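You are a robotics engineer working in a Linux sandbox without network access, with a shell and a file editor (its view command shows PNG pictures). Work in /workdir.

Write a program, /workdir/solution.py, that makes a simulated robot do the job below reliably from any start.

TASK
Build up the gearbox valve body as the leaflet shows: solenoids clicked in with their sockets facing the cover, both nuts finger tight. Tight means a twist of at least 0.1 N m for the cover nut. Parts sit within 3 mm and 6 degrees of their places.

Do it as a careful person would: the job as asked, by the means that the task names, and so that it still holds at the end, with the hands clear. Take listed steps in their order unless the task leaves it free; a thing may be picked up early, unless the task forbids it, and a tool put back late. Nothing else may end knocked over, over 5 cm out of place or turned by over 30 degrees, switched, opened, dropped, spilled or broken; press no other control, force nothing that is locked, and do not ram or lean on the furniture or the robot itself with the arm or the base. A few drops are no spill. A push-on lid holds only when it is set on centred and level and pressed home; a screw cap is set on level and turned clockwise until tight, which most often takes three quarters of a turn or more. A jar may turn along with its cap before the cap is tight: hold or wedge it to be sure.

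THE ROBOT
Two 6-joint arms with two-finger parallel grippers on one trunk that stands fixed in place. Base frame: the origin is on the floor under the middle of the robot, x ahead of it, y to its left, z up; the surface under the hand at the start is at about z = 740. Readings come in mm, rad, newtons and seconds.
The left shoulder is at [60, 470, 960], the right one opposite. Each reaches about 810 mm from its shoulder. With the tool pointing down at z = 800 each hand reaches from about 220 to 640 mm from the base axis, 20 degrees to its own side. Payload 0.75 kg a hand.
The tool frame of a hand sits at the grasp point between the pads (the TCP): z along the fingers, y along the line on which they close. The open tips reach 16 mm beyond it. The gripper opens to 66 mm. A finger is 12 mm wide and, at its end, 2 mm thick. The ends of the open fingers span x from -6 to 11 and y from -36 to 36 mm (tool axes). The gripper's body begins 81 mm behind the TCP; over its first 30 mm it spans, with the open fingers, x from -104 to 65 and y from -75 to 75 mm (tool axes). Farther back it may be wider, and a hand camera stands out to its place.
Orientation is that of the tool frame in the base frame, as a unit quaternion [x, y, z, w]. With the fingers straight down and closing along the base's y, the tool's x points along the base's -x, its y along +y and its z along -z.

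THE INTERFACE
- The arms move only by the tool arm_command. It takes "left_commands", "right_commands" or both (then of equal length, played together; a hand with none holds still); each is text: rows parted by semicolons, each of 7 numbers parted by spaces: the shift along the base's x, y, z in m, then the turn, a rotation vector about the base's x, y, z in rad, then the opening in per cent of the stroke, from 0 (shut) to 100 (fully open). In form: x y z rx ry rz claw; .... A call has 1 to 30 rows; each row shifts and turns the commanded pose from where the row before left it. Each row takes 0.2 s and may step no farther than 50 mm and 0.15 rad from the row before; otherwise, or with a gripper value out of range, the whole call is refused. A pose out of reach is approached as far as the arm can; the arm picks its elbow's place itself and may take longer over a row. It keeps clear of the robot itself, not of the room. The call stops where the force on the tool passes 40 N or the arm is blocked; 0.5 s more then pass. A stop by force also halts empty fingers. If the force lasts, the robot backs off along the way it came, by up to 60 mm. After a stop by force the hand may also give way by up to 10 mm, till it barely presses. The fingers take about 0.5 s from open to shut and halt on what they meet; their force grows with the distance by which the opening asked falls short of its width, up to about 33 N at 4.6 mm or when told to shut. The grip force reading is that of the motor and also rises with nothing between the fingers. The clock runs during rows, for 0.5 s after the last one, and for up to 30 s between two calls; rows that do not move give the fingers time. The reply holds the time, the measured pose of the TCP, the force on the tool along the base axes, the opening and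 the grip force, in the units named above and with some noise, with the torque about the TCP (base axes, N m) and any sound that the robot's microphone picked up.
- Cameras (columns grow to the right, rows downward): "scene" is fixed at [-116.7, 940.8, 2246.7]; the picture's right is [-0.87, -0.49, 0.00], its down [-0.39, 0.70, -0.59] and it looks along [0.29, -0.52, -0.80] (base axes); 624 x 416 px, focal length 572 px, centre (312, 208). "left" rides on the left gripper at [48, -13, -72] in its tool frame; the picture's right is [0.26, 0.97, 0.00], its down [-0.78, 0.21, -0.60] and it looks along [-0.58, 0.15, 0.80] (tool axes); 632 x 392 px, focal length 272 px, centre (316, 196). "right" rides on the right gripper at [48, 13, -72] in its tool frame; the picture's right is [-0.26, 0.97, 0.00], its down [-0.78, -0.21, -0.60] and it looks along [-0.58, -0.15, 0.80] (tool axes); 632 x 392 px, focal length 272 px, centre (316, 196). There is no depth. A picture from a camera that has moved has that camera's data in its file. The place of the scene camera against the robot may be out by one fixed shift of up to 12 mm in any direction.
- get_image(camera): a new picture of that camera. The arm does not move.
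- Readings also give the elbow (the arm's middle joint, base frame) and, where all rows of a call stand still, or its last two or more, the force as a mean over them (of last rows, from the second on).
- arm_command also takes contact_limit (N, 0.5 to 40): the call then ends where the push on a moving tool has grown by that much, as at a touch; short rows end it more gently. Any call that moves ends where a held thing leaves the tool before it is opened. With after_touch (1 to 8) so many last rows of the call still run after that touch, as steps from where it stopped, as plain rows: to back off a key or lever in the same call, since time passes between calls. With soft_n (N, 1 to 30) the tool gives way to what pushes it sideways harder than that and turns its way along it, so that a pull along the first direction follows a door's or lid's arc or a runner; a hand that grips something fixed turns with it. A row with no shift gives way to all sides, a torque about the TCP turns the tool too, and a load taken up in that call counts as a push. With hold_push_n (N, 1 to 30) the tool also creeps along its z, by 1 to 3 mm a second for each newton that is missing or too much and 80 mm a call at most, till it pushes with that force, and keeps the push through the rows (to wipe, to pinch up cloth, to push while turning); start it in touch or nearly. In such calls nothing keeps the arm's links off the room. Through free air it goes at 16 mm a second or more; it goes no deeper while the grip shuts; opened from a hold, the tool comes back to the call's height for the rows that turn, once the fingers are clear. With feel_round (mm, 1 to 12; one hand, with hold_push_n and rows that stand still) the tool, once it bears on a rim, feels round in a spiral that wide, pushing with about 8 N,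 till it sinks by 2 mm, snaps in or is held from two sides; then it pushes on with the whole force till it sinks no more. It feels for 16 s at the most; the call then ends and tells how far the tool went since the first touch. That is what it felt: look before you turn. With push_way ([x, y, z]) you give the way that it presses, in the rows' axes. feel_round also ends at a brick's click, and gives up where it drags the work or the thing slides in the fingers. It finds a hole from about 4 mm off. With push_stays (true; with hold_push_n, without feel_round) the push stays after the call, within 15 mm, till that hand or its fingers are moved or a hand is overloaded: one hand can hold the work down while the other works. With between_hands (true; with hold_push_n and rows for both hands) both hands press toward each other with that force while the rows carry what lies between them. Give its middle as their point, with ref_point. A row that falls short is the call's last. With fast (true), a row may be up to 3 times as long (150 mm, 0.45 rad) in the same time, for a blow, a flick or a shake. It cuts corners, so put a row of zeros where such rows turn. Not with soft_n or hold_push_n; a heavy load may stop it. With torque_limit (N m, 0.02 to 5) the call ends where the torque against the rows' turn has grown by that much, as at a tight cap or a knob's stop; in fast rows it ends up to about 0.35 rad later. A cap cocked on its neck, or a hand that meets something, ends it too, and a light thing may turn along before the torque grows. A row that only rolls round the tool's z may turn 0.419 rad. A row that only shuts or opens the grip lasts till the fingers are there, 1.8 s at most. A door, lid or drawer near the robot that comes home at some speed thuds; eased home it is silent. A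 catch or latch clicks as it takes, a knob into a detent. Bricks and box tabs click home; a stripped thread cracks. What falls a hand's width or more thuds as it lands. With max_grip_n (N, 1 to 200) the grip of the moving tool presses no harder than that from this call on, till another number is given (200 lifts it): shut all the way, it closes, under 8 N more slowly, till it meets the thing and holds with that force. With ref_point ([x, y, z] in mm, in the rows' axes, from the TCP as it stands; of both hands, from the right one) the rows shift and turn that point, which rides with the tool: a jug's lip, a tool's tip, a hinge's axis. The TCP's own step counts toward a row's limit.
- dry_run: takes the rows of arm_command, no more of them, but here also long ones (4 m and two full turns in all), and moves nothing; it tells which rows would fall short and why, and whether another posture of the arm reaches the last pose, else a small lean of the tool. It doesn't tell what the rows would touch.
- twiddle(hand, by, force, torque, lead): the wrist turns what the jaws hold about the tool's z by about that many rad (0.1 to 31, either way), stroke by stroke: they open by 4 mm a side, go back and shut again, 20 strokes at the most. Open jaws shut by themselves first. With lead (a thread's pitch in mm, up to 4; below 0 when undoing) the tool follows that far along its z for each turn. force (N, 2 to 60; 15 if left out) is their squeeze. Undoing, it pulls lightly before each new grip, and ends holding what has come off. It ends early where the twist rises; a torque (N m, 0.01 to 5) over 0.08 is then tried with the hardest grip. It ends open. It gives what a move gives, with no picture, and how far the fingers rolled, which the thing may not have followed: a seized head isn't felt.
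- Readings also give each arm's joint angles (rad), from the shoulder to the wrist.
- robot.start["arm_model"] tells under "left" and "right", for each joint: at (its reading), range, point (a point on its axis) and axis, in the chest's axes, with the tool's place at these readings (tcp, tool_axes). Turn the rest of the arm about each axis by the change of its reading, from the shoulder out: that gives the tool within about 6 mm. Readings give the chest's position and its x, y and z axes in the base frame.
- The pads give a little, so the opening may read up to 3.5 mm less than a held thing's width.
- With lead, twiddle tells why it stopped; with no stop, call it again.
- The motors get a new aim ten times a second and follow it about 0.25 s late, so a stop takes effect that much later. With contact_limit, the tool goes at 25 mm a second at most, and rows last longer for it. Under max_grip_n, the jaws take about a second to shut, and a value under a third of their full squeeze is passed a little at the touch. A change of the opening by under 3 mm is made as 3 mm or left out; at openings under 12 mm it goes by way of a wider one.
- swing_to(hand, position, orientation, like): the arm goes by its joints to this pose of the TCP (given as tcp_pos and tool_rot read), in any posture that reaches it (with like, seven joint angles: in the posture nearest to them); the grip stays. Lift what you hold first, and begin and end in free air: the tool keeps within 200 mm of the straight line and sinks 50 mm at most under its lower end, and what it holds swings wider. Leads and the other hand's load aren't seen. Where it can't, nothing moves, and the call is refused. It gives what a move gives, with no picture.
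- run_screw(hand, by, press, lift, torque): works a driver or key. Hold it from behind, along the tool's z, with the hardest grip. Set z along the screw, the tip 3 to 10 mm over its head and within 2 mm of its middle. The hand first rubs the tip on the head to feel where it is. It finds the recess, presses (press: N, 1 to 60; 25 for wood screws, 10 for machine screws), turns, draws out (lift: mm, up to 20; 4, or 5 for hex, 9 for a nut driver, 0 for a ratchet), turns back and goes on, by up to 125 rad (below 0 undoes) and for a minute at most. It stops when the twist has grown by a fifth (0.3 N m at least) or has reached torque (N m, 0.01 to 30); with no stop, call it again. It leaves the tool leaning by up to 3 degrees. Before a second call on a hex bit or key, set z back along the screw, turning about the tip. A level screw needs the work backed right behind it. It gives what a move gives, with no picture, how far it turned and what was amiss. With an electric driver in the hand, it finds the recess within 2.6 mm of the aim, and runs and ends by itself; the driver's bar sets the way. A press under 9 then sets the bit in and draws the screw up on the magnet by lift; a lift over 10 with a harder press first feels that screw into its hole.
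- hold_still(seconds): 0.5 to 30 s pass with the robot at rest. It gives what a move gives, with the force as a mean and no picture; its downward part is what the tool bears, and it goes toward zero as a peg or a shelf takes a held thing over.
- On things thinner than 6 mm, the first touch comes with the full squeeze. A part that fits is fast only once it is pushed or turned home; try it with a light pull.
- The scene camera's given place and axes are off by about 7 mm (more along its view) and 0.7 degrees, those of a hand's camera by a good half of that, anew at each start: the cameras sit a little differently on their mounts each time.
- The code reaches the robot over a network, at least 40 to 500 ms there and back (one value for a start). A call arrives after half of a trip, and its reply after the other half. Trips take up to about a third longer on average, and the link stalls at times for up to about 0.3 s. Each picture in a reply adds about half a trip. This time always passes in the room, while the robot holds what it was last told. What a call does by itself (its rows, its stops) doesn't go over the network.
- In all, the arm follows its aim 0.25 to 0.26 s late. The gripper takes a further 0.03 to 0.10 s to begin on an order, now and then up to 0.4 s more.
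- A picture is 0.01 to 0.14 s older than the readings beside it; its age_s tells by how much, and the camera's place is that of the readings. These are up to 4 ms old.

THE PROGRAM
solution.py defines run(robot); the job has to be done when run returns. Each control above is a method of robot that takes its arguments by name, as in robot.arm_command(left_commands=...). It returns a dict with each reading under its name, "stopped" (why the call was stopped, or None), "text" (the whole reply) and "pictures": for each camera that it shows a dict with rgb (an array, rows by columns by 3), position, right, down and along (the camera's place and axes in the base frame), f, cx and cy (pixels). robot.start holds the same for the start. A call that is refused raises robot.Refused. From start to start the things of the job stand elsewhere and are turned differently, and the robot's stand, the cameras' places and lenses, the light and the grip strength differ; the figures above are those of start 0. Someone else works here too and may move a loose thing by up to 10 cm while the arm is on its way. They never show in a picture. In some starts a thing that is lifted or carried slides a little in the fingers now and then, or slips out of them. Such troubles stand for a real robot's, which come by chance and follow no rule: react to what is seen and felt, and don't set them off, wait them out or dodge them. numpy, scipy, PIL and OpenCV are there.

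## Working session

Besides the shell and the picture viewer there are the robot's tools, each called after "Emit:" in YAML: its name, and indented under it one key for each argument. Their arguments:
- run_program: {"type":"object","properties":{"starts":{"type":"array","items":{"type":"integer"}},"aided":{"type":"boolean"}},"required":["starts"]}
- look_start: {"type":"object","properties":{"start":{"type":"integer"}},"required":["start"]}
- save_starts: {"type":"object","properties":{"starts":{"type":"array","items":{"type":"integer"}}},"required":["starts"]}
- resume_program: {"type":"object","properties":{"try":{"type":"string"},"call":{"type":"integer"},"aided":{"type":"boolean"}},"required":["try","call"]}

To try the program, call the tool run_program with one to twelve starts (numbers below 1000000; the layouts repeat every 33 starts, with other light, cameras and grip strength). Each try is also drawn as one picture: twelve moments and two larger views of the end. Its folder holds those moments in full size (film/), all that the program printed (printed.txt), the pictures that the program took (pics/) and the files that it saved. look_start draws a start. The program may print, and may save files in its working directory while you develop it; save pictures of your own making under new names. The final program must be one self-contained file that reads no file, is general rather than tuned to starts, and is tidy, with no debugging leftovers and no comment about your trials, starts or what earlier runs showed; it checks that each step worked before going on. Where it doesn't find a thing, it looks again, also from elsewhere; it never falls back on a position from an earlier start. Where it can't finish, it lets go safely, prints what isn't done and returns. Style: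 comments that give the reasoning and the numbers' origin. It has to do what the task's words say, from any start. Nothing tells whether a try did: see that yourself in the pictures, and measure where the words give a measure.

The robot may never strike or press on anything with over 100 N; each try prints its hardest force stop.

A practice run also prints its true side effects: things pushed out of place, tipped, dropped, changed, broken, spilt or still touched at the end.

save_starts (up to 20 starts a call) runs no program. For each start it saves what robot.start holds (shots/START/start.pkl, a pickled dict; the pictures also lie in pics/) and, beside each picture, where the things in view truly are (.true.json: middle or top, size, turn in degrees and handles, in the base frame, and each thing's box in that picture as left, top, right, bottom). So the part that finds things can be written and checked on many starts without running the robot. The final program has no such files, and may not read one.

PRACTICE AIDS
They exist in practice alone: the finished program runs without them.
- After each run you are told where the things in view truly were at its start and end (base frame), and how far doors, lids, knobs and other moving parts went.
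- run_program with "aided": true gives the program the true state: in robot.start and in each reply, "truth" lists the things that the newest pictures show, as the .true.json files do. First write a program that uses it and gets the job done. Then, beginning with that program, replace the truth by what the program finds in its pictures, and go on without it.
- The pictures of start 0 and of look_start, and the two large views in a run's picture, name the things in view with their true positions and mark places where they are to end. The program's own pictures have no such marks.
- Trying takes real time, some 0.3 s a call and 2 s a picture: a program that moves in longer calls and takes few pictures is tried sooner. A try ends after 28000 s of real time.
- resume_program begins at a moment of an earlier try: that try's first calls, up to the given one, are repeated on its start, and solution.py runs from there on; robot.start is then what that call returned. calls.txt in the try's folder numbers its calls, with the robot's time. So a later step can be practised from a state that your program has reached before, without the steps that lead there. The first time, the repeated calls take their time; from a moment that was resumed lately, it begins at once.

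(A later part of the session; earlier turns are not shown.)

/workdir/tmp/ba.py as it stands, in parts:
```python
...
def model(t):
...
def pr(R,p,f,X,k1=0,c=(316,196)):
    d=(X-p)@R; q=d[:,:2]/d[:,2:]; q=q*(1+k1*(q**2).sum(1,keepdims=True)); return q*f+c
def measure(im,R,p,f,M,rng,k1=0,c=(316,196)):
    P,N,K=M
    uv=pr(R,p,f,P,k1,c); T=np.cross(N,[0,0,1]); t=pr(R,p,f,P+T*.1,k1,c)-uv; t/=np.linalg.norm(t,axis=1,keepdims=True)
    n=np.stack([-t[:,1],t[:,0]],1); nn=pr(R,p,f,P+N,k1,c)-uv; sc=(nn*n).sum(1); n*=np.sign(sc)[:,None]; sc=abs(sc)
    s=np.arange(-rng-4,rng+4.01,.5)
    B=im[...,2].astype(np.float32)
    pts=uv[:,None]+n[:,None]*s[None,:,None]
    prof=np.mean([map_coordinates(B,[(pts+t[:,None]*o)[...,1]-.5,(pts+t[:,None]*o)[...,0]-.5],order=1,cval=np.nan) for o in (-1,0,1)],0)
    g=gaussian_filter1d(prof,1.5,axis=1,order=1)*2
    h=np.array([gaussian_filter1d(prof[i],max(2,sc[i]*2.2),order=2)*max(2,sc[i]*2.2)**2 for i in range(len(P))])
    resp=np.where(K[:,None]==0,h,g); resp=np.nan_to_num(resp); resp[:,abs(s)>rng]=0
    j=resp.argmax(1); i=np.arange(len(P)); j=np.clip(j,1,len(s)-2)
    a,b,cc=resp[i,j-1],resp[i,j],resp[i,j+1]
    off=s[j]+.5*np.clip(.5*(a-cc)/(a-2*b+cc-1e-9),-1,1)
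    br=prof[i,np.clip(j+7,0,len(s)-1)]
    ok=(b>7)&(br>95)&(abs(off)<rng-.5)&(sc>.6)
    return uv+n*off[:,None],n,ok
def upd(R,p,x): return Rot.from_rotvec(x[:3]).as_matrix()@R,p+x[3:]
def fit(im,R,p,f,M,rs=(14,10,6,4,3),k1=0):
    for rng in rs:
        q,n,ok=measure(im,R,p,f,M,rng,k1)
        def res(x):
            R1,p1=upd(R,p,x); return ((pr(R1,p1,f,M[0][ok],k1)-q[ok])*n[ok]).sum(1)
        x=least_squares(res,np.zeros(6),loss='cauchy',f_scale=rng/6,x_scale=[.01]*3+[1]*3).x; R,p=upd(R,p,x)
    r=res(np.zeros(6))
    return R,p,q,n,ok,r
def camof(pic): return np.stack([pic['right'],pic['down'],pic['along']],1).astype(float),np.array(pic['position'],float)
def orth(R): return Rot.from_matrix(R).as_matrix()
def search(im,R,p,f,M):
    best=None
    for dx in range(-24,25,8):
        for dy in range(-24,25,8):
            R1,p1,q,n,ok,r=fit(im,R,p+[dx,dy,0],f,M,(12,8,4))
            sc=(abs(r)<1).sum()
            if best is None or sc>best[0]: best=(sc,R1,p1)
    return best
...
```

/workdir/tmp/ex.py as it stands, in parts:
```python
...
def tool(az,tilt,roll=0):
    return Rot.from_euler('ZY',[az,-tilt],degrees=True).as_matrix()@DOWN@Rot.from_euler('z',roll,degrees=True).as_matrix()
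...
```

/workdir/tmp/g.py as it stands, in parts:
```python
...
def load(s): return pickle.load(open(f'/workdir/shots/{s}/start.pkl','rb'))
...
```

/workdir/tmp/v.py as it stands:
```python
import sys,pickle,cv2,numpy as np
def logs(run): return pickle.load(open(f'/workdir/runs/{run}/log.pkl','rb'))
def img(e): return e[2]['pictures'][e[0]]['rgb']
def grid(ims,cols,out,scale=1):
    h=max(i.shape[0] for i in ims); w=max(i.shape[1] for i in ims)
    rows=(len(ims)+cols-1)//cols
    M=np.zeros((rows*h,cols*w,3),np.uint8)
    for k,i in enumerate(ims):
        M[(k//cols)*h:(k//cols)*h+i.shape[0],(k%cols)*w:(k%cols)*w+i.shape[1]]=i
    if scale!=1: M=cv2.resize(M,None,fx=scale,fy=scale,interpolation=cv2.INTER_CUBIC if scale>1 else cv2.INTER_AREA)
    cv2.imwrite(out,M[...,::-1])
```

Emit:
run_program:
  starts: [0]

```text
start 0: the program ran to its end; ended at 80 s after 124 calls; force stops 0; side effects: none; picture: runs/006_start0/film.png
truly, at the start (base frame, mm): accumulator piston middle [607.0, -87.0, 752.0], turned -97.0 degrees; coil spring middle [381.0, -180.0, 762.0], turned -59.0 degrees; accumulator piston middle [589.0, -137.0, 752.0], turned -99.0 degrees; coil spring middle [408.0, -223.0, 762.0], turned -59.0 degrees; accumulator piston middle [580.0, -229.0, 752.0], turned -61.0 degrees; coil spring middle [355.0, -137.0, 762.0], turned -59.0 degrees; oil screen middle [305.0, -151.0, 766.0], turned -59.0 degrees; oil screen middle [326.0, -185.0, 766.0], turned -59.0 degrees; feed pipe middle [361.0, -242.0, 772.0], turned -59.0 degrees; accumulator cover middle [609.0, 335.0, 755.0], turned -104.0 degrees; shift solenoid middle [415.0, 468.0, 781.0], turned -59.0 degrees; shift solenoid middle [442.0, 425.0, 781.0], turned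 -59.0 degrees; shift solenoid middle [468.0, 383.0, 781.0], turned -59.0 degrees; shift solenoid middle [361.0, 435.0, 781.0], turned -59.0 degrees; shift solenoid middle [387.0, 392.0, 781.0], turned -59.0 degrees; shift solenoid middle [413.0, 349.0, 781.0], turned -59.0 degrees
truly, at the end (base frame, mm): accumulator piston middle [607.0, -87.0, 752.0], turned -97.0 degrees; coil spring middle [381.0, -180.0, 762.0], turned -59.0 degrees; accumulator piston middle [589.0, -137.0, 752.0], turned -99.0 degrees; coil spring middle [408.0, -223.0, 762.0], turned -59.0 degrees; accumulator piston middle [580.0, -229.0, 752.0], turned -61.0 degrees; coil spring middle [355.0, -137.0, 762.0], turned -59.0 degrees; oil screen middle [305.0, -151.0, 766.0], turned -59.0 degrees; oil screen middle [326.0, -185.0, 766.0], turned -59.0 degrees; feed pipe middle [361.0, -242.0, 772.0], turned -59.0 degrees; accumulator cover middle [609.0, 335.0, 755.0], turned -104.0 degrees; shift solenoid middle [415.0, 468.0, 781.0], turned -59.0 degrees; shift solenoid middle [442.0, 425.0, 781.0], turned -59.0 degrees; shift solenoid middle [468.0, 383.0, 781.0], turned -59.0 degrees; shift solenoid middle [361.0, 435.0, 781.0], turned -59.0 degrees; shift solenoid middle [387.0, 392.0, 781.0], turned -59.0 degrees; shift solenoid middle [413.0, 349.0, 781.0], turned -59.0 degrees
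3.2, -0.1] [0.747, 0.672, 0.0, 1.248, -0.073, 1.089, 0.25]
pic 91 
[0, 0, 0] [-1, 0, 0] 1 -> [-0.4 -1.5 -0.1] [-0.34  0.09  0.08] [466.1 109.7 857.7] 66.6 [-0.1, -0.3, 1.5] [0.747, 0.672, 0.0, 1.248, -0.066, 1.086, 0.25]
pic 93 
[0, 0, 0] [-1, 0, 0] 1 -> [-0.5 -0.3 -3.8] [-1.04  0.52 -0.2 ] [465.6 109.4 853.9] 67.8 [1.8, -2.5, 0.1] [0.742, 0.672, 0.0, 1.262, -0.044, 1.065, 0.234]
pic 95 
[0, 0, 0] [-1, 0, 0] 1 -> [-0.7  0.2 -4.5] [-0.67  0.18  0.06] [464.9 109.6 849.4] 68.7 [5.0, -4.0, 0.0] [0.737, 0.672, 0.0, 1.278, -0.03, 1.042, 0.225]
pic 97 
[0, 0, 0] [0, 1, 0] 1 -> [-1.2  1.3 -0.1] [ 0.08  0.69 -0.13] [463.7 110.9 849.3] 69.6 [-2.1, 1.3, -1.6] [0.733, 0.672, 0.0, 1.276, -0.021, 1.052, 0.216]
pic 99 
[0, 0, 0] [0, 1, 0] 1 -> [ 0.9 -1.1  4.6] [-0.55  0.63  0.08] [464.6 109.8 853.9] 70.5 [-3.3, 3.3, -1.0] [0.728, 0.672, 0.0, 1.26, -0.003, 1.072, 0.206]
pic 101 
[0, 0, 0] [0, 1, 0] 1 -> [0.  0.4 2.9] [-0.37  0.81 -0.06] [464.6 110.2 856.8] 71.5 [-4.5, 3.2, -0.1] [0.723, 0.672, 0.0, 1.248, 0.012, 1.089, 0.194]
pic 103 
[0, 0, 0] [0, -1, 0] 1 -> [ 2.  -0.2  0.6] [-0.12 -0.45 -0.12] [466.6 110.  857.4] 72.4 [1.4, -0.1, 0.6] [0.723, 0.672, 0.0, 1.248, 0.005, 1.082, 0.194]
pic 105 
[0, 0, 0] [0, -1, 0] 1 -> [ 0.7  0.5 -2.9] [ 0.45 -0.95  0.07] [467.3 110.5 854.5] 73.3 [2.8, -2.9, -0.3] [0.728, 0.672, 0.0, 1.258, -0.012, 1.065, 0.206]
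pic 107 
[0, 0, 0] [0, -1, 0] 1 -> [-0.9  0.6 -5.8] [ 0.26 -0.78  0.05] [466.4 111.1 848.7] 74.2 [5.4, -3.5, -1.1] [0.731, 0.672, 0.0, 1.279, -0.026, 1.037, 0.216]
pic 109 
[0, 0, 0] [0, 0, 1] 1 -> [-0.1  0.  -0.3] [-0.07  0.04  1.05] [466.3 111.1 848.4] 75.2 [4.1, -3.4, -0.7] [0.731, 0.672, 0.0, 1.281, -0.026, 1.037, 0.236]
pic 111 
[0, 0, 0] [0, 0, 1] 1 -> [ 0.6  0.9 -0.2] [ 0.12 -0.13  1.07] [466.9 112.  848.2] 76.1 [4.8, -3.9, -0.4] [0.733, 0.672, 0.0, 1.283, -0.035, 1.033, 0.258]
pic 113 
[0, 0, 0] [0, 0, 1] 1 -> [-0.7  1.  -0.3] [0.22 0.21 0.98] [466.2 113.  847.9] 77.0 [3.0, -2.1, -1.3] [0.733, 0.672, 0.0, 1.283, -0.04, 1.04, 0.279]
pic 115 
[0, 0, 0] [0, 0, -1] 1 -> [-0.6 -1.4  0. ] [-0.09 -0.11 -0.73] [465.6 111.6 847.9] 77.9 [2.4, -1.5, -1.1] [0.737, 0.672, 0.0, 1.283, -0.038, 1.038, 0.267]
pic 117 
[0, 0, 0] [0, 0, -1] 1 -> [-0.9 -0.6  0.1] [ 0.    0.09 -1.31] [464.7 111.  848. ] 78.8 [1.5, -0.5, -1.2] [0.737, 0.672, 0.0, 1.283, -0.031, 1.038, 0.243]
pic 119 
[0, 0, 0] [0, 0, -1] 1 -> [ 0.  -0.1  0. ] [ 0.05 -0.02 -0.69] [464.7 110.9 848. ] 79.7 [2.3, -2.1, -0.6] [0.737, 0.672, 0.0, 1.283, -0.031, 1.038, 0.23]
pic 121
```

```bash
cd /workdir; grep -v '^pic' runs/006_start0/printed.txt | head -62 | cut -c1-190
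```

```text
move right [ 330 -350 1000] err [0.6 0.  0.7] [0.   0.69 0.  ] None 2.0 [3.8, 2.4, 1.3]
move left [470 110 860] err [-4.2  4.5 -0.2] [-0.22  0.68 -0.04] None 4.2 [-4.8, 3.6, 1.0]
[0, 0, 0] (0, 0, 0) 3 -> [ 0.3 -0.4 -0.2] [-0.02 -0.12 -0.14] [466.1 114.1 859.6] 5.4 [-4.7, 2.8, 0.6] [0.73, 0.642, 0.0, 1.297, -0.028, 1.038, 0.215]
[0, 0, 0] (0, 0, 0) 3 -> [0. 0. 0.] [0. 0. 0.] [466.1 114.1 859.6] 6.6 [-3.8, 3.3, 1.2] [0.73, 0.642, 0.0, 1.297, -0.028, 1.038, 0.215]
[0, 0, 0] (0, 0, 0) 3 -> [0. 0. 0.] [0. 0. 0.] [466.1 114.1 859.6] 7.8 [-4.0, 3.4, 0.2] [0.73, 0.642, 0.0, 1.297, -0.028, 1.038, 0.215]
[0, 0, 0] (0, 0, 0) 3 -> [0. 0. 0.] [0. 0. 0.] [466.1 114.1 859.6] 9.0 [-4.0, 4.0, 0.3] [0.73, 0.642, 0.0, 1.297, -0.028, 1.038, 0.215]
[1.0, 0, 0] (0, 0, 0) 1 -> [ 0.9 -1.3 -0.1] [0. 0. 0.] [467.  112.8 859.5] 10.0 [-4.9, 3.7, 2.0] [0.73, 0.646, 0.0, 1.29, -0.028, 1.038, 0.215]
[1.0, 0, 0] (0, 0, 0) 1 -> [ 1.3 -0.9  0.1] [-0.28 -0.16 -0.01] [468.3 111.9 859.6] 10.7 [-4.7, 4.5, 1.4] [0.73, 0.649, 0.0, 1.285, -0.028, 1.038, 0.215]
[1.0, 0, 0] (0, 0, 0) 1 -> [1.2 0.  0.5] [0. 0. 0.] [469.5 111.9 860.1] 11.7 [-4.9, 4.6, -0.2] [0.728, 0.651, 0.0, 1.279, -0.028, 1.042, 0.213]
[1.0, 0, 0] (0, 0, 0) 1 -> [ 1.4 -0.9  0.6] [0. 0. 0.] [470.9 111.  860.7] 12.5 [-4.8, 3.7, -0.3] [0.726, 0.656, 0.0, 1.269, -0.028, 1.047, 0.211]
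[1.0, 0, 0] (0, 0, 0) 1 -> [0. 0. 0.] [0. 0. 0.] [470.9 111.  860.7] 13.4 [-4.1, 3.7, -0.4] [0.726, 0.656, 0.0, 1.269, -0.028, 1.047, 0.211]
[1.0, 0, 0] (0, 0, 0) 1 -> [ 1.1  0.  -0.8] [0.14 0.08 0.01] [472.  111.  859.9] 14.2 [-4.5, 4.0, 0.8] [0.726, 0.66, 0.0, 1.264, -0.028, 1.049, 0.209]
[-1.0, 0, 0] (0, 0, 0) 1 -> [0.  0.  0.1] [0. 0. 0.] [472. 111. 860.] 15.1 [-1.7, 1.1, 0.0] [0.724, 0.66, 0.0, 1.264, -0.028, 1.049, 0.209]
[-1.0, 0, 0] (0, 0, 0) 1 -> [0. 0. 0.] [0. 0. 0.] [472. 111. 860.] 15.9 [-1.3, 0.4, 0.6] [0.724, 0.66, 0.0, 1.264, -0.028, 1.049, 0.209]
[-1.0, 0, 0] (0, 0, 0) 1 -> [0. 0. 0.] [0. 0. 0.] [472. 111. 860.] 16.8 [-0.4, -0.2, 0.4] [0.724, 0.66, 0.0, 1.264, -0.028, 1.049, 0.209]
[-1.0, 0, 0] (0, 0, 0) 1 -> [-0.8  0.9 -1.1] [0.14 0.08 0.01] [471.2 111.9 858.9] 17.6 [2.7, -1.4, 0.9] [0.724, 0.66, 0.0, 1.267, -0.028, 1.049, 0.209]
[-1.0, 0, 0] (0, 0, 0) 1 -> [-0.4  0.6 -0.4] [ 0.03  0.11 -0.  ] [470.8 112.5 858.5] 18.5 [2.4, -1.3, 0.0] [0.724, 0.66, 0.0, 1.269, -0.028, 1.049, 0.209]
[-1.0, 0, 0] (0, 0, 0) 1 -> [-0.9  0.5 -1.6] [0.13 0.09 0.15] [469.9 113.  856.9] 19.3 [3.1, -2.8, 0.3] [0.724, 0.66, 0.0, 1.274, -0.028, 1.047, 0.211]
[-1.0, 0, 0] (0, 0, 0) 1 -> [-1.6 -0.9 -1.3] [ 0.03  0.11 -0.  ] [468.3 112.1 855.6] 20.2 [3.3, -2.1, 0.4] [0.728, 0.66, 0.0, 1.278, -0.028, 1.044, 0.215]
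[-1.0, 0, 0] (0, 0, 0) 1 -> [-1.7  1.4 -2.4] [0.17 0.19 0.  ] [466.6 113.5 853.2] 21.0 [4.2, -3.9, -0.4] [0.728, 0.66, 0.0, 1.286, -0.028, 1.04, 0.215]
[0, 1.0, 0] (0, 0, 0) 1 -> [-0.6  0.5 -1.3] [0.17 0.19 0.  ] [466.  114.  851.9] 21.9 [5.1, -3.2, -1.4] [0.728, 0.66, 0.0, 1.292, -0.028, 1.038, 0.215]
[0, 1.0, 0] (0, 0, 0) 1 -> [-0.7  0.7 -1.5] [0. 0. 0.] [465.3 114.7 850.4] 22.7 [4.6, -3.3, -0.9] [0.728, 0.66, 0.0, 1.297, -0.028, 1.035, 0.215]
[0, 1.0, 0] (0, 0, 0) 1 -> [-0.8  0.5 -0.8] [ 0.06  0.22 -0.01] [464.5 115.2 849.6] 23.6 [4.9, -4.8, -1.4] [0.728, 0.66, 0.0, 1.299, -0.028, 1.035, 0.215]
[0, 1.0, 0] (0, 0, 0) 1 -> [-0.4  0.8 -1.6] [0. 0. 0.] [464.1 116.  848. ] 24.4 [4.9, -4.7, -0.6] [0.728, 0.66, 0.0, 1.304, -0.028, 1.031, 0.215]
[0, 1.0, 0] (0, 0, 0) 1 -> [-0.1  0.4 -0.4] [ 0.01 -0.   -0.11] [464.  116.4 847.6] 25.4 [5.7, -5.5, -2.3] [0.728, 0.66, 0.0, 1.306, -0.028, 1.031, 0.213]
[0, 1.0, 0] (0, 0, 0) 1 -> [ 0.   0.8 -0.6] [0.14 0.08 0.01] [464.  117.2 847. ] 26.2 [5.5, -4.6, -1.1] [0.726, 0.66, 0.0, 1.307, -0.028, 1.03, 0.211]
[0, -1.0, 0] (0, 0, 0) 1 -> [0.  0.  0.2] [0. 0. 0.] [464.  117.2 847.2] 27.1 [5.2, -4.5, -1.7] [0.726, 0.66, 0.0, 1.309, -0.028, 1.03, 0.211]
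[0, -1.0, 0] (0, 0, 0) 1 -> [0. 0. 0.] [0. 0. 0.] [464.  117.2 847.2] 27.9 [3.1, -2.6, -2.1] [0.726, 0.66, 0.0, 1.309, -0.028, 1.03, 0.211]
[0, -1.0, 0] (0, 0, 0) 1 -> [0.1 0.  0. ] [0. 0. 0.] [464.1 117.2 847.2] 28.8 [0.3, -0.1, -1.8] [0.726, 0.66, 0.0, 1.309, -0.028, 1.03, 0.211]
[0, -1.0, 0] (0, 0, 0) 1 -> [ 0.5 -0.7  0.8] [-0.14 -0.08 -0.01] [464.6 116.5 848. ] 29.6 [-0.1, 0.2, -2.4] [0.726, 0.66, 0.0, 1.306, -0.028, 1.03, 0.213]
[0, -1.0, 0] (0, 0, 0) 1 -> [ 0.5 -0.1  0.5] [-0.03 -0.11  0.  ] [465.1 116.4 848.5] 30.6 [-1.1, 1.5, -2.4] [0.726, 0.66, 0.0, 1.304, -0.028, 1.03, 0.213]
[0, -1.0, 0] (0, 0, 0) 1 -> [ 0.  -1.3  1.1] [-0.03 -0.11  0.  ] [465.1 115.1 849.6] 31.4 [-0.8, 0.4, -2.1] [0.728, 0.66, 0.0, 1.3, -0.028, 1.031, 0.215]
[0, -1.0, 0] (0, 0, 0) 1 -> [ 0.2 -1.3  1.3] [-0.15 -0.08  0.1 ] [465.3 113.8 850.9] 32.3 [-1.3, 3.0, -1.6] [0.73, 0.66, 0.0, 1.297, -0.028, 1.033, 0.216]
[0, -1.0, 0] (0, 0, 0) 1 -> [ 0.4 -1.5  1.7] [-0.17 -0.19 -0.  ] [465.7 112.3 852.6] 33.2 [-2.1, 2.5, -1.9] [0.731, 0.66, 0.0, 1.29, -0.028, 1.037, 0.218]
[0, 0, 1.0] (0, 0, 0) 1 -> [-0.2  0.2  0.1] [0.14 0.08 0.01] [465.5 112.5 852.7] 34.1 [-1.7, 1.8, -0.9] [0.731, 0.66, 0.0, 1.29, -0.028, 1.038, 0.218]
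[0, 0, 1.0] (0, 0, 0) 1 -> [-0.2  0.2 -0.1] [ 0.03  0.11 -0.  ] [465.3 112.7 852.6] 34.9 [-1.1, 1.4, -1.7] [0.731, 0.66, 0.0, 1.29, -0.028, 1.04, 0.218]
[0, 0, 1.0] (0, 0, 0) 1 -> [ 0.3 -0.3  1.2] [0. 0. 0.] [465.6 112.4 853.8] 35.9 [-1.1, 0.9, -1.2] [0.731, 0.66, 0.0, 1.285, -0.028, 1.044, 0.218]
[0, 0, 1.0] (0, 0, 0) 1 -> [-0.2  0.3  0. ] [ 0.03  0.11 -0.  ] [465.4 112.7 853.8] 36.7 [0.1, -0.1, -1.4] [0.731, 0.66, 0.0, 1.285, -0.028, 1.047, 0.218]
[0, 0, 1.0] (0, 0, 0) 1 -> [ 0.2 -0.2  1.1] [ 0.11 -0.03  0.01] [465.6 112.5 854.9] 37.6 [-0.8, 0.8, -1.3] [0.731, 0.66, 0.0, 1.281, -0.028, 1.051, 0.218]
[0, 0, 1.0] (0, 0, 0) 1 -> [0.  0.1 0. ] [ 0.03  0.11 -0.  ] [465.6 112.6 854.9] 38.4 [0.0, -0.5, -2.2] [0.731, 0.66, 0.0, 1.281, -0.028, 1.051, 0.218]
[0, 0, -1.0] (0, 0, 0) 1 -> [0. 0. 0.] [0. 0. 0.] [465.6 112.6 854.9] 39.3 [1.1, -0.9, -1.0] [0.731, 0.66, 0.0, 1.281, -0.028, 1.051, 0.218]
[0, 0, -1.0] (0, 0, 0) 1 -> [0. 0. 0.] [0. 0. 0.] [465.6 112.6 854.9] 40.1 [1.2, -1.9, -1.1] [0.731, 0.66, 0.0, 1.281, -0.028, 1.051, 0.218]
[0, 0, -1.0] (0, 0, 0) 1 -> [0. 0. 0.] [0. 0. 0.] [465.6 112.6 854.9] 41.0 [0.3, 0.5, -0.7] [0.731, 0.66, 0.0, 1.281, -0.028, 1.051, 0.218]
[0, 0, -1.0] (0, 0, 0) 1 -> [0. 0. 0.] [0. 0. 0.] [465.6 112.6 854.9] 41.9 [-0.6, 0.1, -1.0] [0.731, 0.66, 0.0, 1.281, -0.028, 1.051, 0.218]
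[0, 0, -1.0] (0, 0, 0) 1 -> [ 0.3 -0.3  0.1] [-0.17 -0.19 -0.  ] [465.9 112.3 855. ] 42.8 [0.8, 0.1, -0.4] [0.731, 0.66, 0.0, 1.281, -0.028, 1.049, 0.218]
[0, 0, -1.0] (0, 0, 0) 1 -> [0. 0. 0.] [0. 0. 0.] [465.9 112.3 855. ] 43.6 [0.4, 1.0, -0.4] [0.731, 0.66, 0.0, 1.281, -0.028, 1.049, 0.218]
[0, 0, -1.0] (0, 0, 0) 1 -> [ 0.7 -0.7  0. ] [-0.17 -0.19 -0.  ] [466.6 111.6 855. ] 44.5 [0.9, -1.7, -0.1] [0.731, 0.66, 0.0, 1.281, -0.028, 1.042, 0.218]
[0, 0, -1.0] (0, 0, 0) 1 -> [ 0.3 -0.4  0.1] [-0.14 -0.08 -0.01] [466.9 111.2 855.1] 45.3 [1.2, -1.4, 0.5] [0.731, 0.66, 0.0, 1.281, -0.028, 1.04, 0.218]
[0, 0, 30] (0, 0, 0) 3 -> [-1.3  1.6 16.1] [ 0.83  0.84 -0.09] [465.6 112.8 871.2] 46.6 [0.7, 0.0, -3.2] [0.731, 0.646, 0.0, 1.246, -0.028, 1.11, 0.218]
[0, 0, 0] (0, 0, 0) 5 -> [ 0.  -0.1  0.5] [-0.04 -0.1   0.14] [465.6 112.7 871.7] 48.3 [1.5, -2.1, -2.4] [0.731, 0.644, 0.0, 1.246, -0.028, 1.11, 0.218]
[0, 0, -30] (0, 0, 0) 3 -> [ 2.8 -2.6 -9.5] [-1.3  -1.33 -0.09] [468.4 110.1 862.2] 49.5 [0.9, 0.8, 2.0] [0.731, 0.648, 0.0, 1.279, -0.028, 1.04, 0.218]
[0, 0, 0] (0, 0, 0) 5 -> [ 0.   0.  -0.1] [0. 0. 0.] [468.4 110.1 862.1] 51.4 [0.7, -0.9, 1.7] [0.731, 0.648, 0.0, 1.279, -0.028, 1.04, 0.218]
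[0, 0, 30] (0, 0, 0) 3 -> [-3.3  3.2  8.5] [1.33 1.43 0.06] [465.1 113.3 870.6] 52.6 [0.1, -1.2, -3.5] [0.731, 0.644, 0.0, 1.251, -0.028, 1.107, 0.218]
[0, 0, 0] (0, 0, 0) 5 -> [ 0.7 -0.7  1.8] [-0.01  0.01  0.14] [465.8 112.6 872.4] 54.3 [0.1, -0.5, -3.6] [0.731, 0.644, 0.0, 1.246, -0.028, 1.112, 0.218]
[0, 0, -30] (0, 0, 0) 3 -> [  2.6  -3.  -10.5] [-1.35 -1.55 -0.19] [468.4 109.6 861.9] 55.5 [0.5, -1.2, 1.7] [0.731, 0.648, 0.0, 1.279, -0.028, 1.04, 0.218]
[0, 0, 0] (0, 0, 0) 5 -> [0. 0. 0.] [0. 0. 0.] [468.4 109.6 861.9] 57.2 [0.6, 0.0, 1.7] [0.731, 0.648, 0.0, 1.279, -0.028, 1.04, 0.218]
[0, 0, 30] (0, 0, 0) 3 -> [-2.8  3.   9.4] [1.36 1.54 0.05] [465.6 112.6 871.3] 58.4 [1.1, -0.5, -3.0] [0.731, 0.646, 0.0, 1.246, -0.028, 1.11, 0.218]
[0, 0, 0] (0, 0, 0) 5 -> [0.  0.  0.4] [0. 0. 0.] [465.6 112.6 871.7] 60.1 [1.4, -1.6, -3.2] [0.731, 0.646, 0.0, 1.246, -0.028, 1.112, 0.218]
[0, 0, -30] (0, 0, 0) 3 -> [ 3.  -2.7 -9.4] [-1.36 -1.54 -0.05] [468.6 109.9 862.3] 61.3 [0.2, 0.3, 2.4] [0.731, 0.648, 0.0, 1.278, -0.028, 1.042, 0.218]
[0, 0, 0] (0, 0, 0) 5 -> [ 0.1  0.  -0.2] [0. 0. 0.] [468.7 109.9 862.1] 63.0 [0.1, -0.3, 2.1] [0.731, 0.649, 0.0, 1.278, -0.028, 1.04, 0.218]
[0, 0, 0] [1, 0, 0] 1 -> [-1.1  1.6 -3.3] [0.89 0.24 0.08] [467.6 111.5 858.8] 63.8 [-2.9, 3.6, 0.5] [0.733, 0.654, 0.0, 1.278, -0.038, 1.047, 0.225]
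[0, 0, 0] [1, 0, 0] 1 -> [-1.  -0.1 -0.2] [1.08 0.06 0.07] [466.6 111.4 858.6] 64.7 [-4.3, 4.3, 0.4] [0.74, 0.661, 0.0, 1.265, -0.056, 1.068, 0.239]
```

```bash
cd /workdir; cat > tmp/an1.py <<'E'
from ba import *
L=logs('006_start0'); M=model(th0)
Rb=Rot.from_euler('z',-.7,degrees=True).as_matrix(); pb=np.array([487,85,790.])
first=True
V=[]
for i,e in enumerate(L):
    if e[0]!='left': continue
    pic=e[2]['pictures']['left']; R,p=camof(pic); R=Rb.T@orth(R); p=Rb.T@(p-pb)
    if first: sc,R1,p1=search(pic['rgb'],R,p,pic['f'],M); first=False
    else: R1=dR@R; p1=p+dp
    R1,p1,q,n,ok,r=fit(pic['rgb'],R1,p1,pic['f'],M,(8,4,3)); dR=R1@R.T; dp=p1-p
    tcp=Rb.T@(np.array(e[3]['left_tcp_pos'])-pb); t1=p1+dR@(tcp-p)
    print(L[i-1][1],ok.sum(),'%.2f'%np.median(abs(r)),'tcp',tcp,'err',t1-tcp,np.degrees(Rot.from_matrix(dR).as_rotvec()))
    V.append([pic,R1,p1,R,p])
pickle.dump(V,open('/workdir/tmp/V2.pkl','wb'))
E
cd tmp; python3 an1.py
```

```text
([0, 0, 0], (0, 0, 0)) 277 0.41 tcp [-21.25  28.84  69.6 ] err [-6.27  0.96 -0.15] [-0.41 -1.03 -0.22]
([1.0, 0, 0], (0, 0, 0)) 269 0.37 tcp [-19.03  26.67  69.6 ] err [-6.74  0.69  0.27] [-0.18 -1.06 -0.06]
([1.0, 0, 0], (0, 0, 0)) 265 0.35 tcp [-16.42  25.8   70.7 ] err [-6.46  0.78  0.16] [-0.32 -1.08 -0.09]
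([1.0, 0, 0], (0, 0, 0)) 260 0.38 tcp [-15.32  25.81  69.9 ] err [-6.6   0.8   0.19] [-0.25 -1.11 -0.06]
([-1.0, 0, 0], (0, 0, 0)) 257 0.35 tcp [-15.32  25.81  70.  ] err [-6.51  0.92  0.22] [-0.32 -1.15 -0.14]
([-1.0, 0, 0], (0, 0, 0)) 264 0.22 tcp [-16.13  26.7   68.9 ] err [-7.    1.39 -0.02] [-0.5  -1.3  -0.38]
([-1.0, 0, 0], (0, 0, 0)) 263 0.29 tcp [-17.44  27.79  66.9 ] err [-6.84  1.15  0.22] [-0.42 -1.25 -0.33]
([-1.0, 0, 0], (0, 0, 0)) 272 0.42 tcp [-20.75  28.25  63.2 ] err [-6.22  0.84  0.02] [-0.36 -1.02 -0.15]
([0, 1.0, 0], (0, 0, 0)) 270 0.24 tcp [-22.06  29.43  60.4 ] err [-6.71  1.49  0.13] [-0.5  -1.36 -0.49]
([0, 1.0, 0], (0, 0, 0)) 263 0.39 tcp [-23.28  30.72  58.  ] err [-6.18  1.28 -0.05] [-0.45 -1.1  -0.37]
([0, 1.0, 0], (0, 0, 0)) 268 0.30 tcp [-23.39  31.92  57.  ] err [-7.09  1.18  0.07] [-0.33 -1.26 -0.38]
([0, -1.0, 0], (0, 0, 0)) 269 0.30 tcp [-23.39  31.92  57.2 ] err [-7.02  1.26  0.08] [-0.35 -1.24 -0.4 ]
([0, -1.0, 0], (0, 0, 0)) 272 0.28 tcp [-22.78  31.22  58.  ] err [-7.48  1.27  0.49] [-0.37 -1.27 -0.43]
([0, -1.0, 0], (0, 0, 0)) 268 0.22 tcp [-22.27  29.83  59.6 ] err [-7.14  1.55 -0.05] [-0.53 -1.34 -0.53]
([0, -1.0, 0], (0, 0, 0)) 274 0.41 tcp [-21.63  27.04  62.6 ] err [-6.2   1.05 -0.18] [-0.41 -1.02 -0.28]
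([0, 0, 1.0], (0, 0, 0)) 272 0.42 tcp [-22.04  27.43  62.6 ] err [-6.15  0.96  0.14] [-0.38 -1.05 -0.23]
([0, 0, 1.0], (0, 0, 0)) 271 0.41 tcp [-21.94  27.43  63.8 ] err [-6.13  1.25 -0.04] [-0.39 -1.04 -0.23]
([0, 0, 1.0], (0, 0, 0)) 272 0.40 tcp [-21.74  27.34  64.9 ] err [-6.42  1.14  0.07] [-0.38 -0.98 -0.22]
([0, 0, -1.0], (0, 0, 0)) 273 0.39 tcp [-21.74  27.34  64.9 ] err [-6.41  1.15 -0.02] [-0.38 -0.98 -0.23]
([0, 0, -1.0], (0, 0, 0)) 273 0.39 tcp [-21.74  27.34  64.9 ] err [-6.41  1.15 -0.01] [-0.38 -0.97 -0.22]
([0, 0, -1.0], (0, 0, 0)) 270 0.42 tcp [-21.43  27.04  65.  ] err [-6.43  1.16 -0.02] [-0.4  -1.01 -0.24]
([0, 0, -1.0], (0, 0, 0)) 275 0.44 tcp [-20.42  25.95  65.1 ] err [-6.31  1.07  0.02] [-0.4  -1.   -0.23]
([0, 0, 30], (0, 0, 0)) 279 0.34 tcp [-21.74  27.54  81.2 ] err [-6.04  0.84 -0.32] [-0.34 -1.08 -0.19]
([0, 0, -30], (0, 0, 0)) 272 0.34 tcp [-18.91  24.87  72.2 ] err [-6.43  0.96  0.14] [-0.32 -1.09 -0.11]
([0, 0, 30], (0, 0, 0)) 279 0.34 tcp [-22.24  28.03  80.6 ] err [-6.54  1.21 -1.1 ] [-0.34 -1.05 -0.22]
([0, 0, -30], (0, 0, 0)) 269 0.27 tcp [-18.9   24.37  71.9 ] err [-6.91  1.19 -0.16] [-0.47 -1.23 -0.33]
([0, 0, 30], (0, 0, 0)) 280 0.33 tcp [-21.74  27.34  81.3 ] err [-6.22  1.11 -0.29] [-0.35 -1.11 -0.18]
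([0, 0, -30], (0, 0, 0)) 268 0.28 tcp [-18.7   24.67  72.3 ] err [-6.94  1.28  0.18] [-0.47 -1.21 -0.31]
([0, 0, 0], [1, 0, 0]) 272 0.43 tcp [-19.72  26.26  68.8 ] err [-6.04  1.18  0.51] [-0.5  -1.07 -0.19]
([0, 0, 0], [1, 0, 0]) 270 0.39 tcp [-20.72  26.15  68.6 ] err [-6.42  1.16  0.24] [-0.42 -1.08 -0.23]
([0, 0, 0], [1, 0, 0]) 274 0.44 tcp [-20.82  25.95  67.8 ] err [-6.27  0.91 -0.25] [-0.43 -0.99 -0.28]
([0, 0, 0], [-1, 0, 0]) 275 0.43 tcp [-21.2   24.44  67.7 ] err [-5.95  1.01 -0.03] [-0.42 -0.95 -0.26]
([0, 0, 0], [-1, 0, 0]) 277 0.40 tcp [-21.7   24.14  63.9 ] err [-6.38  0.96  0.29] [-0.37 -1.1  -0.19]
([0, 0, 0], [-1, 0, 0]) 271 0.28 tcp [-22.4   24.33  59.4 ] err [-6.58  1.22 -0.1 ] [-0.48 -1.26 -0.47]
([0, 0, 0], [0, 1, 0]) 278 0.25 tcp [-23.61  25.61  59.3 ] err [-7.05  1.39 -0.11] [-0.51 -1.33 -0.5 ]
([0, 0, 0], [0, 1, 0]) 271 0.39 tcp [-22.7   24.52  63.9 ] err [-6.04  1.23 -0.1 ] [-0.37 -1.07 -0.24]
([0, 0, 0], [0, 1, 0]) 278 0.43 tcp [-22.71  24.92  66.8 ] err [-6.23  1.29 -0.26] [-0.33 -1.09 -0.14]
([0, 0, 0], [0, -1, 0]) 278 0.45 tcp [-20.7   24.75  67.4 ] err [-6.29  1.2  -0.18] [-0.33 -1.   -0.15]
([0, 0, 0], [0, -1, 0]) 273 0.38 tcp [-20.01  25.26  64.5 ] err [-6.79  1.29 -0.36] [-0.44 -1.22 -0.33]
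([0, 0, 0], [0, -1, 0]) 273 0.44 tcp [-20.92  25.85  58.7 ] err [-6.16  1.04 -0.04] [-0.42 -1.08 -0.25]
([0, 0, 0], [0, 0, 1]) 268 0.43 tcp [-21.02  25.85  58.4 ] err [-6.41  1.05 -0.15] [-0.42 -1.07 -0.27]
([0, 0, 0], [0, 0, 1]) 260 0.44 tcp [-20.43  26.75  58.2 ] err [-6.22  1.13 -0.04] [-0.4  -1.02 -0.27]
([0, 0, 0], [0, 0, 1]) 255 0.43 tcp [-21.14  27.74  57.9 ] err [-6.26  1.56 -0.1 ] [-0.42 -0.91 -0.35]
([0, 0, 0], [0, 0, -1]) 261 0.42 tcp [-21.72  26.34  57.9 ] err [-6.27  1.02  0.16] [-0.44 -1.03 -0.33]
([0, 0, 0], [0, 0, -1]) 267 0.40 tcp [-22.62  25.73  58.  ] err [-6.39  1.28  0.03] [-0.44 -1.1  -0.28]
([0, 0, 0], [0, 0, -1]) 263 0.39 tcp [-22.61  25.63  58.  ] err [-6.51  1.2   0.05] [-0.46 -1.09 -0.35]
```

```bash
cd /workdir; cat > tmp/ba2.py <<'E'
from ba import *
V=pickle.load(open('V.pkl','rb'))+pickle.load(open('V2.pkl','rb'))[::12]
th=dict(th0); free=[n for n in names if n not in('sp','sx','sy0')]+['sx','sy0']
free.remove('hx') if 0 else 0
intr=np.array([0,1,316,196.])
for it in range(5):
    M=model(th); obs=[]
    for v in V:
        q,n,ok=measure(v[0]['rgb'],v[1],v[2],v[0]['f']*intr[1],M,4,intr[0],intr[2:]); obs.append((q,n,ok))
    def res(x,split=False):
        t=dict(th); t.update({n:th[n]+x[i] for i,n in enumerate(free)}); P=model(t)[0]; k=len(free); I=intr+x[k:k+4]*[.01,.01,1,1]; k+=4
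        out=[]
        for v,(q,n,ok) in zip(V,obs):
            R,p=upd(v[1],v[2],x[k:k+6]*[.01,.01,.01,1,1,1]); k+=6
            out.append(((pr(R,p,v[0]['f']*I[1],P[ok],I[0],I[2:])-q[ok])*n[ok]).sum(1))
        if split: return t,I,out
        return np.concatenate(out+[x[len(free)+2:len(free)+4]*(.01 if it>2 else 10)])
    x=least_squares(res,np.zeros(len(free)+4+6*len(V)),loss='cauchy',f_scale=.4,max_nfev=15).x
    th,intr,out=res(x,True); k=len(free)+4
    for v in V: v[1],v[2]=upd(v[1],v[2],x[k:k+6]*[.01,.01,.01,1,1,1]); k+=6
    print(it,{k:round(float(v),2) for k,v in th.items()},intr.round(4).tolist(),np.array([np.median(abs(o)) for o in out]))
for v in V: print(v[2]-v[4],np.degrees(Rot.from_matrix(v[1]@v[3].T).as_rotvec()),v[4])
pickle.dump((V,th),open('V3.pkl','wb'))
E
cd tmp; time python3 ba2.py
```

```text
bash:  1683 Killed                     python3 ba2.py

real	0m11.051s
user	0m14.446s
sys	0m2.767s
```

```bash
cd /workdir/tmp; sed -i 's/sc=abs(sc)$/sc=np.clip(abs(sc),0,5)/' ba.py; export OMP_NUM_THREADS=1; time python3 ba2.py
```

```text
0 {'hx': 72.24, 'hy': 135.18, 'sy0': 105.15, 'sp': 42.0, 'sx': 46.66, 'sr': 8.3, 'by0': 75.15, 'bp': 39.95, 'bx': -37.05, 'br': 15.94, 'cy0': -79.47, 'cp': 34.8, 'cx': -2.5, 'cr': 7.02, 'py0': -75.9, 'pp': 44.08, 'px': -52.01, 'pr': 5.78, 'goff': 18.04, 'gt': 20.76, 'gm0': 17.26, 'gm1': 10.25, 'gm2': 3.22, 'gb': -9.02, 'gy': 104.9} [0.0003, 0.9992, 316.0614, 195.9979] [0.13 0.17 0.11 0.22 0.18 0.16 0.2  0.12 0.12 0.1  0.12]
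1 {'hx': 72.32, 'hy': 135.2, 'sy0': 105.08, 'sp': 42.0, 'sx': 46.6, 'sr': 8.28, 'by0': 75.13, 'bp': 39.96, 'bx': -37.2, 'br': 15.95, 'cy0': -79.65, 'cp': 34.93, 'cx': -2.59, 'cr': 7.12, 'py0': -75.97, 'pp': 44.12, 'px': -52.22, 'pr': 5.88, 'goff': 18.04, 'gt': -126.25, 'gm0': 17.19, 'gm1': 10.17, 'gm2': 3.13, 'gb': -103.12, 'gy': 104.88} [0.0005, 0.9998, 316.0619, 195.9932] [0.13 0.17 0.1  0.21 0.17 0.19 0.22 0.11 0.13 0.1  0.11]
2 {'hx': 72.36, 'hy': 135.23, 'sy0': 105.06, 'sp': 42.0, 'sx': 46.61, 'sr': 8.27, 'by0': 75.19, 'bp': 39.96, 'bx': -37.22, 'br': 15.96, 'cy0': -79.8, 'cp': 35.0, 'cx': -2.59, 'cr': 7.12, 'py0': -75.98, 'pp': 44.16, 'px': -52.28, 'pr': 5.88, 'goff': 16.98, 'gt': -125.1, 'gm0': 17.2, 'gm1': 10.18, 'gm2': 3.13, 'gb': 152.3, 'gy': 105.96} [0.001, 1.0005, 316.0646, 195.9908] [0.16 0.2  0.11 0.22 0.17 0.22 0.21 0.11 0.15 0.11 0.11]
3 {'hx': 72.38, 'hy': 135.23, 'sy0': 105.02, 'sp': 42.0, 'sx': 46.6, 'sr': 8.26, 'by0': 75.18, 'bp': 39.97, 'bx': -37.24, 'br': 15.96, 'cy0': -79.84, 'cp': 35.08, 'cx': -2.64, 'cr': 7.1, 'py0': -75.99, 'pp': 44.16, 'px': -52.28, 'pr': 5.88, 'goff': 9.47, 'gt': -342.16, 'gm0': 17.2, 'gm1': 10.17, 'gm2': 3.12, 'gb': 749.98, 'gy': 106.78} [0.001, 0.9995, 316.2062, 195.5994] [0.16 0.19 0.11 0.22 0.17 0.22 0.22 0.11 0.14 0.11 0.11]
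4 {'hx': 72.35, 'hy': 135.19, 'sy0': 104.98, 'sp': 42.0, 'sx': 46.58, 'sr': 8.27, 'by0': 75.14, 'bp': 39.96, 'bx': -37.23, 'br': 15.96, 'cy0': -79.85, 'cp': 35.02, 'cx': -2.67, 'cr': 7.11, 'py0': -75.97, 'pp': 44.13, 'px': -52.28, 'pr': 5.88, 'goff': 272.53, 'gt': -342.09, 'gm0': 17.18, 'gm1': 10.16, 'gm2': 3.12, 'gb': 883.44, 'gy': -154.78} [0.0007, 0.9988, 316.4337, 195.5378] [0.16 0.18 0.1  0.21 0.17 0.23 0.24 0.11 0.14 0.11 0.11]
[-10.07   1.76  -2.79] [-0.34 -1.8  -0.16] [-95.81  73.64 248.  ]
[-10.15   2.03  -1.  ] [-0.54 -1.56 -0.33] [-73.65 101.51 161.5 ]
[-9.42  2.07 -3.05] [-0.15 -1.97 -0.3 ] [-44.36 102.47 174.8 ]
[-10.46   1.69  -1.77] [-0.22 -1.99 -0.16] [-13.06 127.75 168.1 ]
[-10.59   2.18  -0.74] [-0.66 -1.32 -0.41] [-106.11   33.21  127.8 ]
[-10.99   3.78   0.41] [-1.09 -1.03 -0.81] [-154.78  128.22   65.2 ]
[-14.92  -4.58   4.23] [ 2.71  1.18 -3.67] [-119.59 -173.37   87.  ]
[-9.93  2.3  -2.65] [-0.47 -1.66 -0.38] [-80.48  46.92 132.6 ]
[-10.09   2.31  -2.41] [-0.43 -1.68 -0.4 ] [-80.91  49.22 121.7 ]
[-10.31   2.48  -3.62] [-0.4  -1.68 -0.37] [-80.05  44.83 146.2 ]
[-10.     2.5   -2.71] [-0.39 -1.71 -0.31] [-78.63  43.24 132.5 ]
real	0m8.085s
user	0m7.613s
sys	0m0.238s
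```

```bash
cd /workdir/tmp; cat > kin.py <<'E'
import numpy as np
from scipy.spatial.transform import Rotation as Rot
def rz(a): c,s=np.cos(a),np.sin(a); return np.array([[c,-s,0],[s,c,0],[0,0,1.]])
def ry(a): c,s=np.cos(a),np.sin(a); return np.array([[c,0,s],[0,1,0],[-s,0,c]])
def rx(a): c,s=np.cos(a),np.sin(a); return np.array([[1,0,0],[0,c,-s],[0,s,c]])
U,UA,F,HAND=305.94,0.19740,300.,199.7
SG={'left':-1,'right':1}
def fk(h,q,jac=False):
    s=SG[h]; S=np.array([60,-470.*s,960]); R0=rz(s*q[0])
    E=S+R0@ry(q[1]+UA)[:,2]*U; R2=R0@ry(q[1]+q[2]); W=E+R2[:,2]*F
    R3=R2@rz(s*q[3]); R=R3@ry(q[4])@rz(s*q[5]); p=W+R[:,2]*HAND
    if not jac: return p,R
    ax=np.array([[0,0,s],R0[:,1],R0[:,1],s*R2[:,2],R3[:,1],s*R[:,2]]); pt=np.array([S,S,E,W,W,W])
    return p,R,np.hstack([np.cross(ax,p-pt),ax]).T
def ik(h,p,R,near=None):
    s=SG[h]; S=np.array([60,-470.*s,960]); w=p-R[:,2]*HAND-S
    az=np.arctan2(w[1],w[0]); r=np.hypot(w[0],w[1]); d=np.linalg.norm(w)
    c=(d*d-U*U-F*F)/(2*U*F)
    if abs(c)>1: return None
    e=np.arccos(c); a=np.arctan2(r,w[2])-np.arctan2(F*np.sin(e),U+F*np.cos(e))
    M=(rz(az)@ry(a+e)).T@R
    sols=[]
    for g in (1,-1):
        q4=g*np.arccos(np.clip(M[2,2],-1,1)); q3=np.arctan2(g*M[1,2],g*M[0,2]); q5=np.arctan2(g*M[2,1],-g*M[2,0])
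        sols.append(np.array([s*az,a-UA,e+UA,s*q3,q4,s*q5]))
    if near is None: return sols[0]
    return min(sols,key=lambda q:np.abs(q-near).sum())
def q6(r,h): return np.array(r[h+'_joint angles'])[[0,1,3,4,5,6]]
E
python3 - <<'E'
from kin import *; from g import *; from v import *
np.set_printoptions(suppress=True,linewidth=200,precision=3)
for s in (0,1,2,7,30,66):
    d=load(s)
    for h in ('left','right'):
        m=d['arm_model'][h]; P=np.array(m['point']); q=np.array(m['at'])[[0,1,3,4,5,6]]
        p,R=fk(h,q)
        print(s,h,P[1],np.linalg.norm(P[3]-P[1]).round(1),np.linalg.norm(P[5]-P[3]).round(1),np.linalg.norm(P[5]-m['tcp']).round(1),p-[0,0,960]-m['tcp'],p-d[h+'_tcp_pos'],np.abs(R.T-m['tool_axes']).max().round(4),np.abs(ik(h,p,R)-q).max().round(5))
L=logs('006_start0')
rows=[e for e in L if e[0]=='row']
err=np.array([fk('left',q6(e[2],'left'))[0]-e[2]['left_tcp_pos'] for e in rows]); print(err.mean(0),err.std(0))
Q=np.array([ik('left',np.array(e[2]['left_tcp_pos']),Rot.from_quat(e[2]['left_tool_rot']).as_matrix()) for e in rows]); print((Q-[q6(e[2],'left') for e in rows]).std(0))
print(np.degrees(np.array([q6(e[2],'left') for e in rows[:12]])))
# commanded joints and force readings
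d=load(0); p=np.array([470,110,860.]); 
from ex import tool
R=tool(-30,10); X=[];T=[]
for e in rows:
    dd,w=e[1]; p=p+dd; R=Rot.from_rotvec(np.radians(w)).as_matrix()@R
    qc=ik('left',p,R); q=q6(e[2],'left'); J=fk('left',q,True)[2]
    tau=J[:3].T@np.array(e[2]['left_wrist_force'])/1000+J[3:].T@np.array(e[2]['left_moment'])
    X.append(qc-q);T.append(tau)
X=np.array(X);T=np.array(T)
for j in range(6):
    c=np.polyfit(X[:,j],T[:,j],1); print(j,'range',X[:,j].min().round(4),X[:,j].max().round(4),'k',c,'res',(T[:,j]-np.polyval(c,X[:,j])).std().round(3),T[:,j].min().round(2),T[:,j].max().round(2))
E
```

```text
0 left [ 60. 470.   0.] 305.8 300.0 199.7 [ 0.224 -0.312 -0.13 ] [ 0.224 -0.612 -0.13 ] 0.0009 0.0
0 right [  60. -470.    0.] 305.9 300.0 199.7 [0.194 0.351 0.026] [ 0.294  0.151 -0.174] 0.0008 0.0
1 left [ 60. 470.   0.] 305.9 300.0 199.7 [ 0.164 -0.296 -0.187] [ 0.164 -0.296  0.013] 0.0008 0.0
1 right [  60. -470.    0.] 305.9 300.0 199.7 [0.272 0.33  0.034] [0.472 0.33  0.334] 0.0008 0.0
2 left [ 60. 470.   0.] 305.8 300.0 199.7 [ 0.151 -0.252 -0.146] [ 0.051 -0.152 -0.346] 0.0008 0.0
2 right [  60. -470.    0.] 305.9 300.0 199.7 [ 0.242  0.344 -0.063] [ 0.242  0.344 -0.063] 0.0008 0.0
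7 left [ 60. 470.   0.] 305.8 300.0 199.7 [ 0.073 -0.28  -0.285] [ 0.073 -0.28  -0.185] 0.0009 0.0
7 right [  60. -470.    0.] 305.8 300.0 199.7 [ 0.336  0.252 -0.049] [ 0.236  0.252 -0.149] 0.0009 0.0
30 left [ 60. 470.   0.] 305.9 300.0 199.7 [ 0.088 -0.349 -0.205] [ 0.088 -0.249 -0.205] 0.0008 0.0
30 right [  60. -470.    0.] 305.9 300.0 199.7 [0.324 0.115 0.012] [0.424 0.215 0.112] 0.0009 0.0
66 left [ 60. 470.   0.] 305.9 300.0 199.7 [ 0.254 -0.296 -0.119] [ 0.254 -0.196 -0.019] 0.0008 0.0
66 right [  60. -470.    0.] 305.8 300.0 199.7 [ 0.317  0.256 -0.065] [0.217 0.356 0.035] 0.0008 0.0
[ 0.262 -0.047 -0.409] [0.276 0.381 0.268]
[0.001 0.001 0.001 0.001 0.002 0.001]
[[41.826 36.784 74.313 -1.604 59.473 12.319]
 [41.826 36.784 74.313 -1.604 59.473 12.319]
 [41.826 36.784 74.313 -1.604 59.473 12.319]
 [41.826 36.784 74.313 -1.604 59.473 12.319]
 [41.826 37.013 73.912 -1.604 59.473 12.319]
 [41.826 37.185 73.625 -1.604 59.473 12.319]
 [41.711 37.3   73.281 -1.604 59.702 12.204]
 [41.597 37.586 72.708 -1.604 59.989 12.089]
 [41.597 37.586 72.708 -1.604 59.989 12.089]
 [41.597 37.815 72.422 -1.604 60.103 11.975]
 [41.482 37.815 72.422 -1.604 60.103 11.975]
 [41.482 37.815 72.422 -1.604 60.103 11.975]]
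0 range 0.0 0.0113 k [-24.573   0.115] res 0.261 -0.74 0.54
1 range -0.024 0.0137 k [-26.553   0.14 ] res 0.592 -1.18 1.78
2 range -0.0259 -0.0005 k [-133.063   -1.609] res 0.499 -1.81 1.93
3 range -0.0208 -0.0067 k [6.434 0.071] res 0.082 -0.19 0.14
4 range -0.0073 0.0144 k [82.658 -0.348] res 0.566 -1.39 1.18
5 range 0.0026 0.0201 k [ 0.931 -0.017] res 0.02 -0.06 0.04
```

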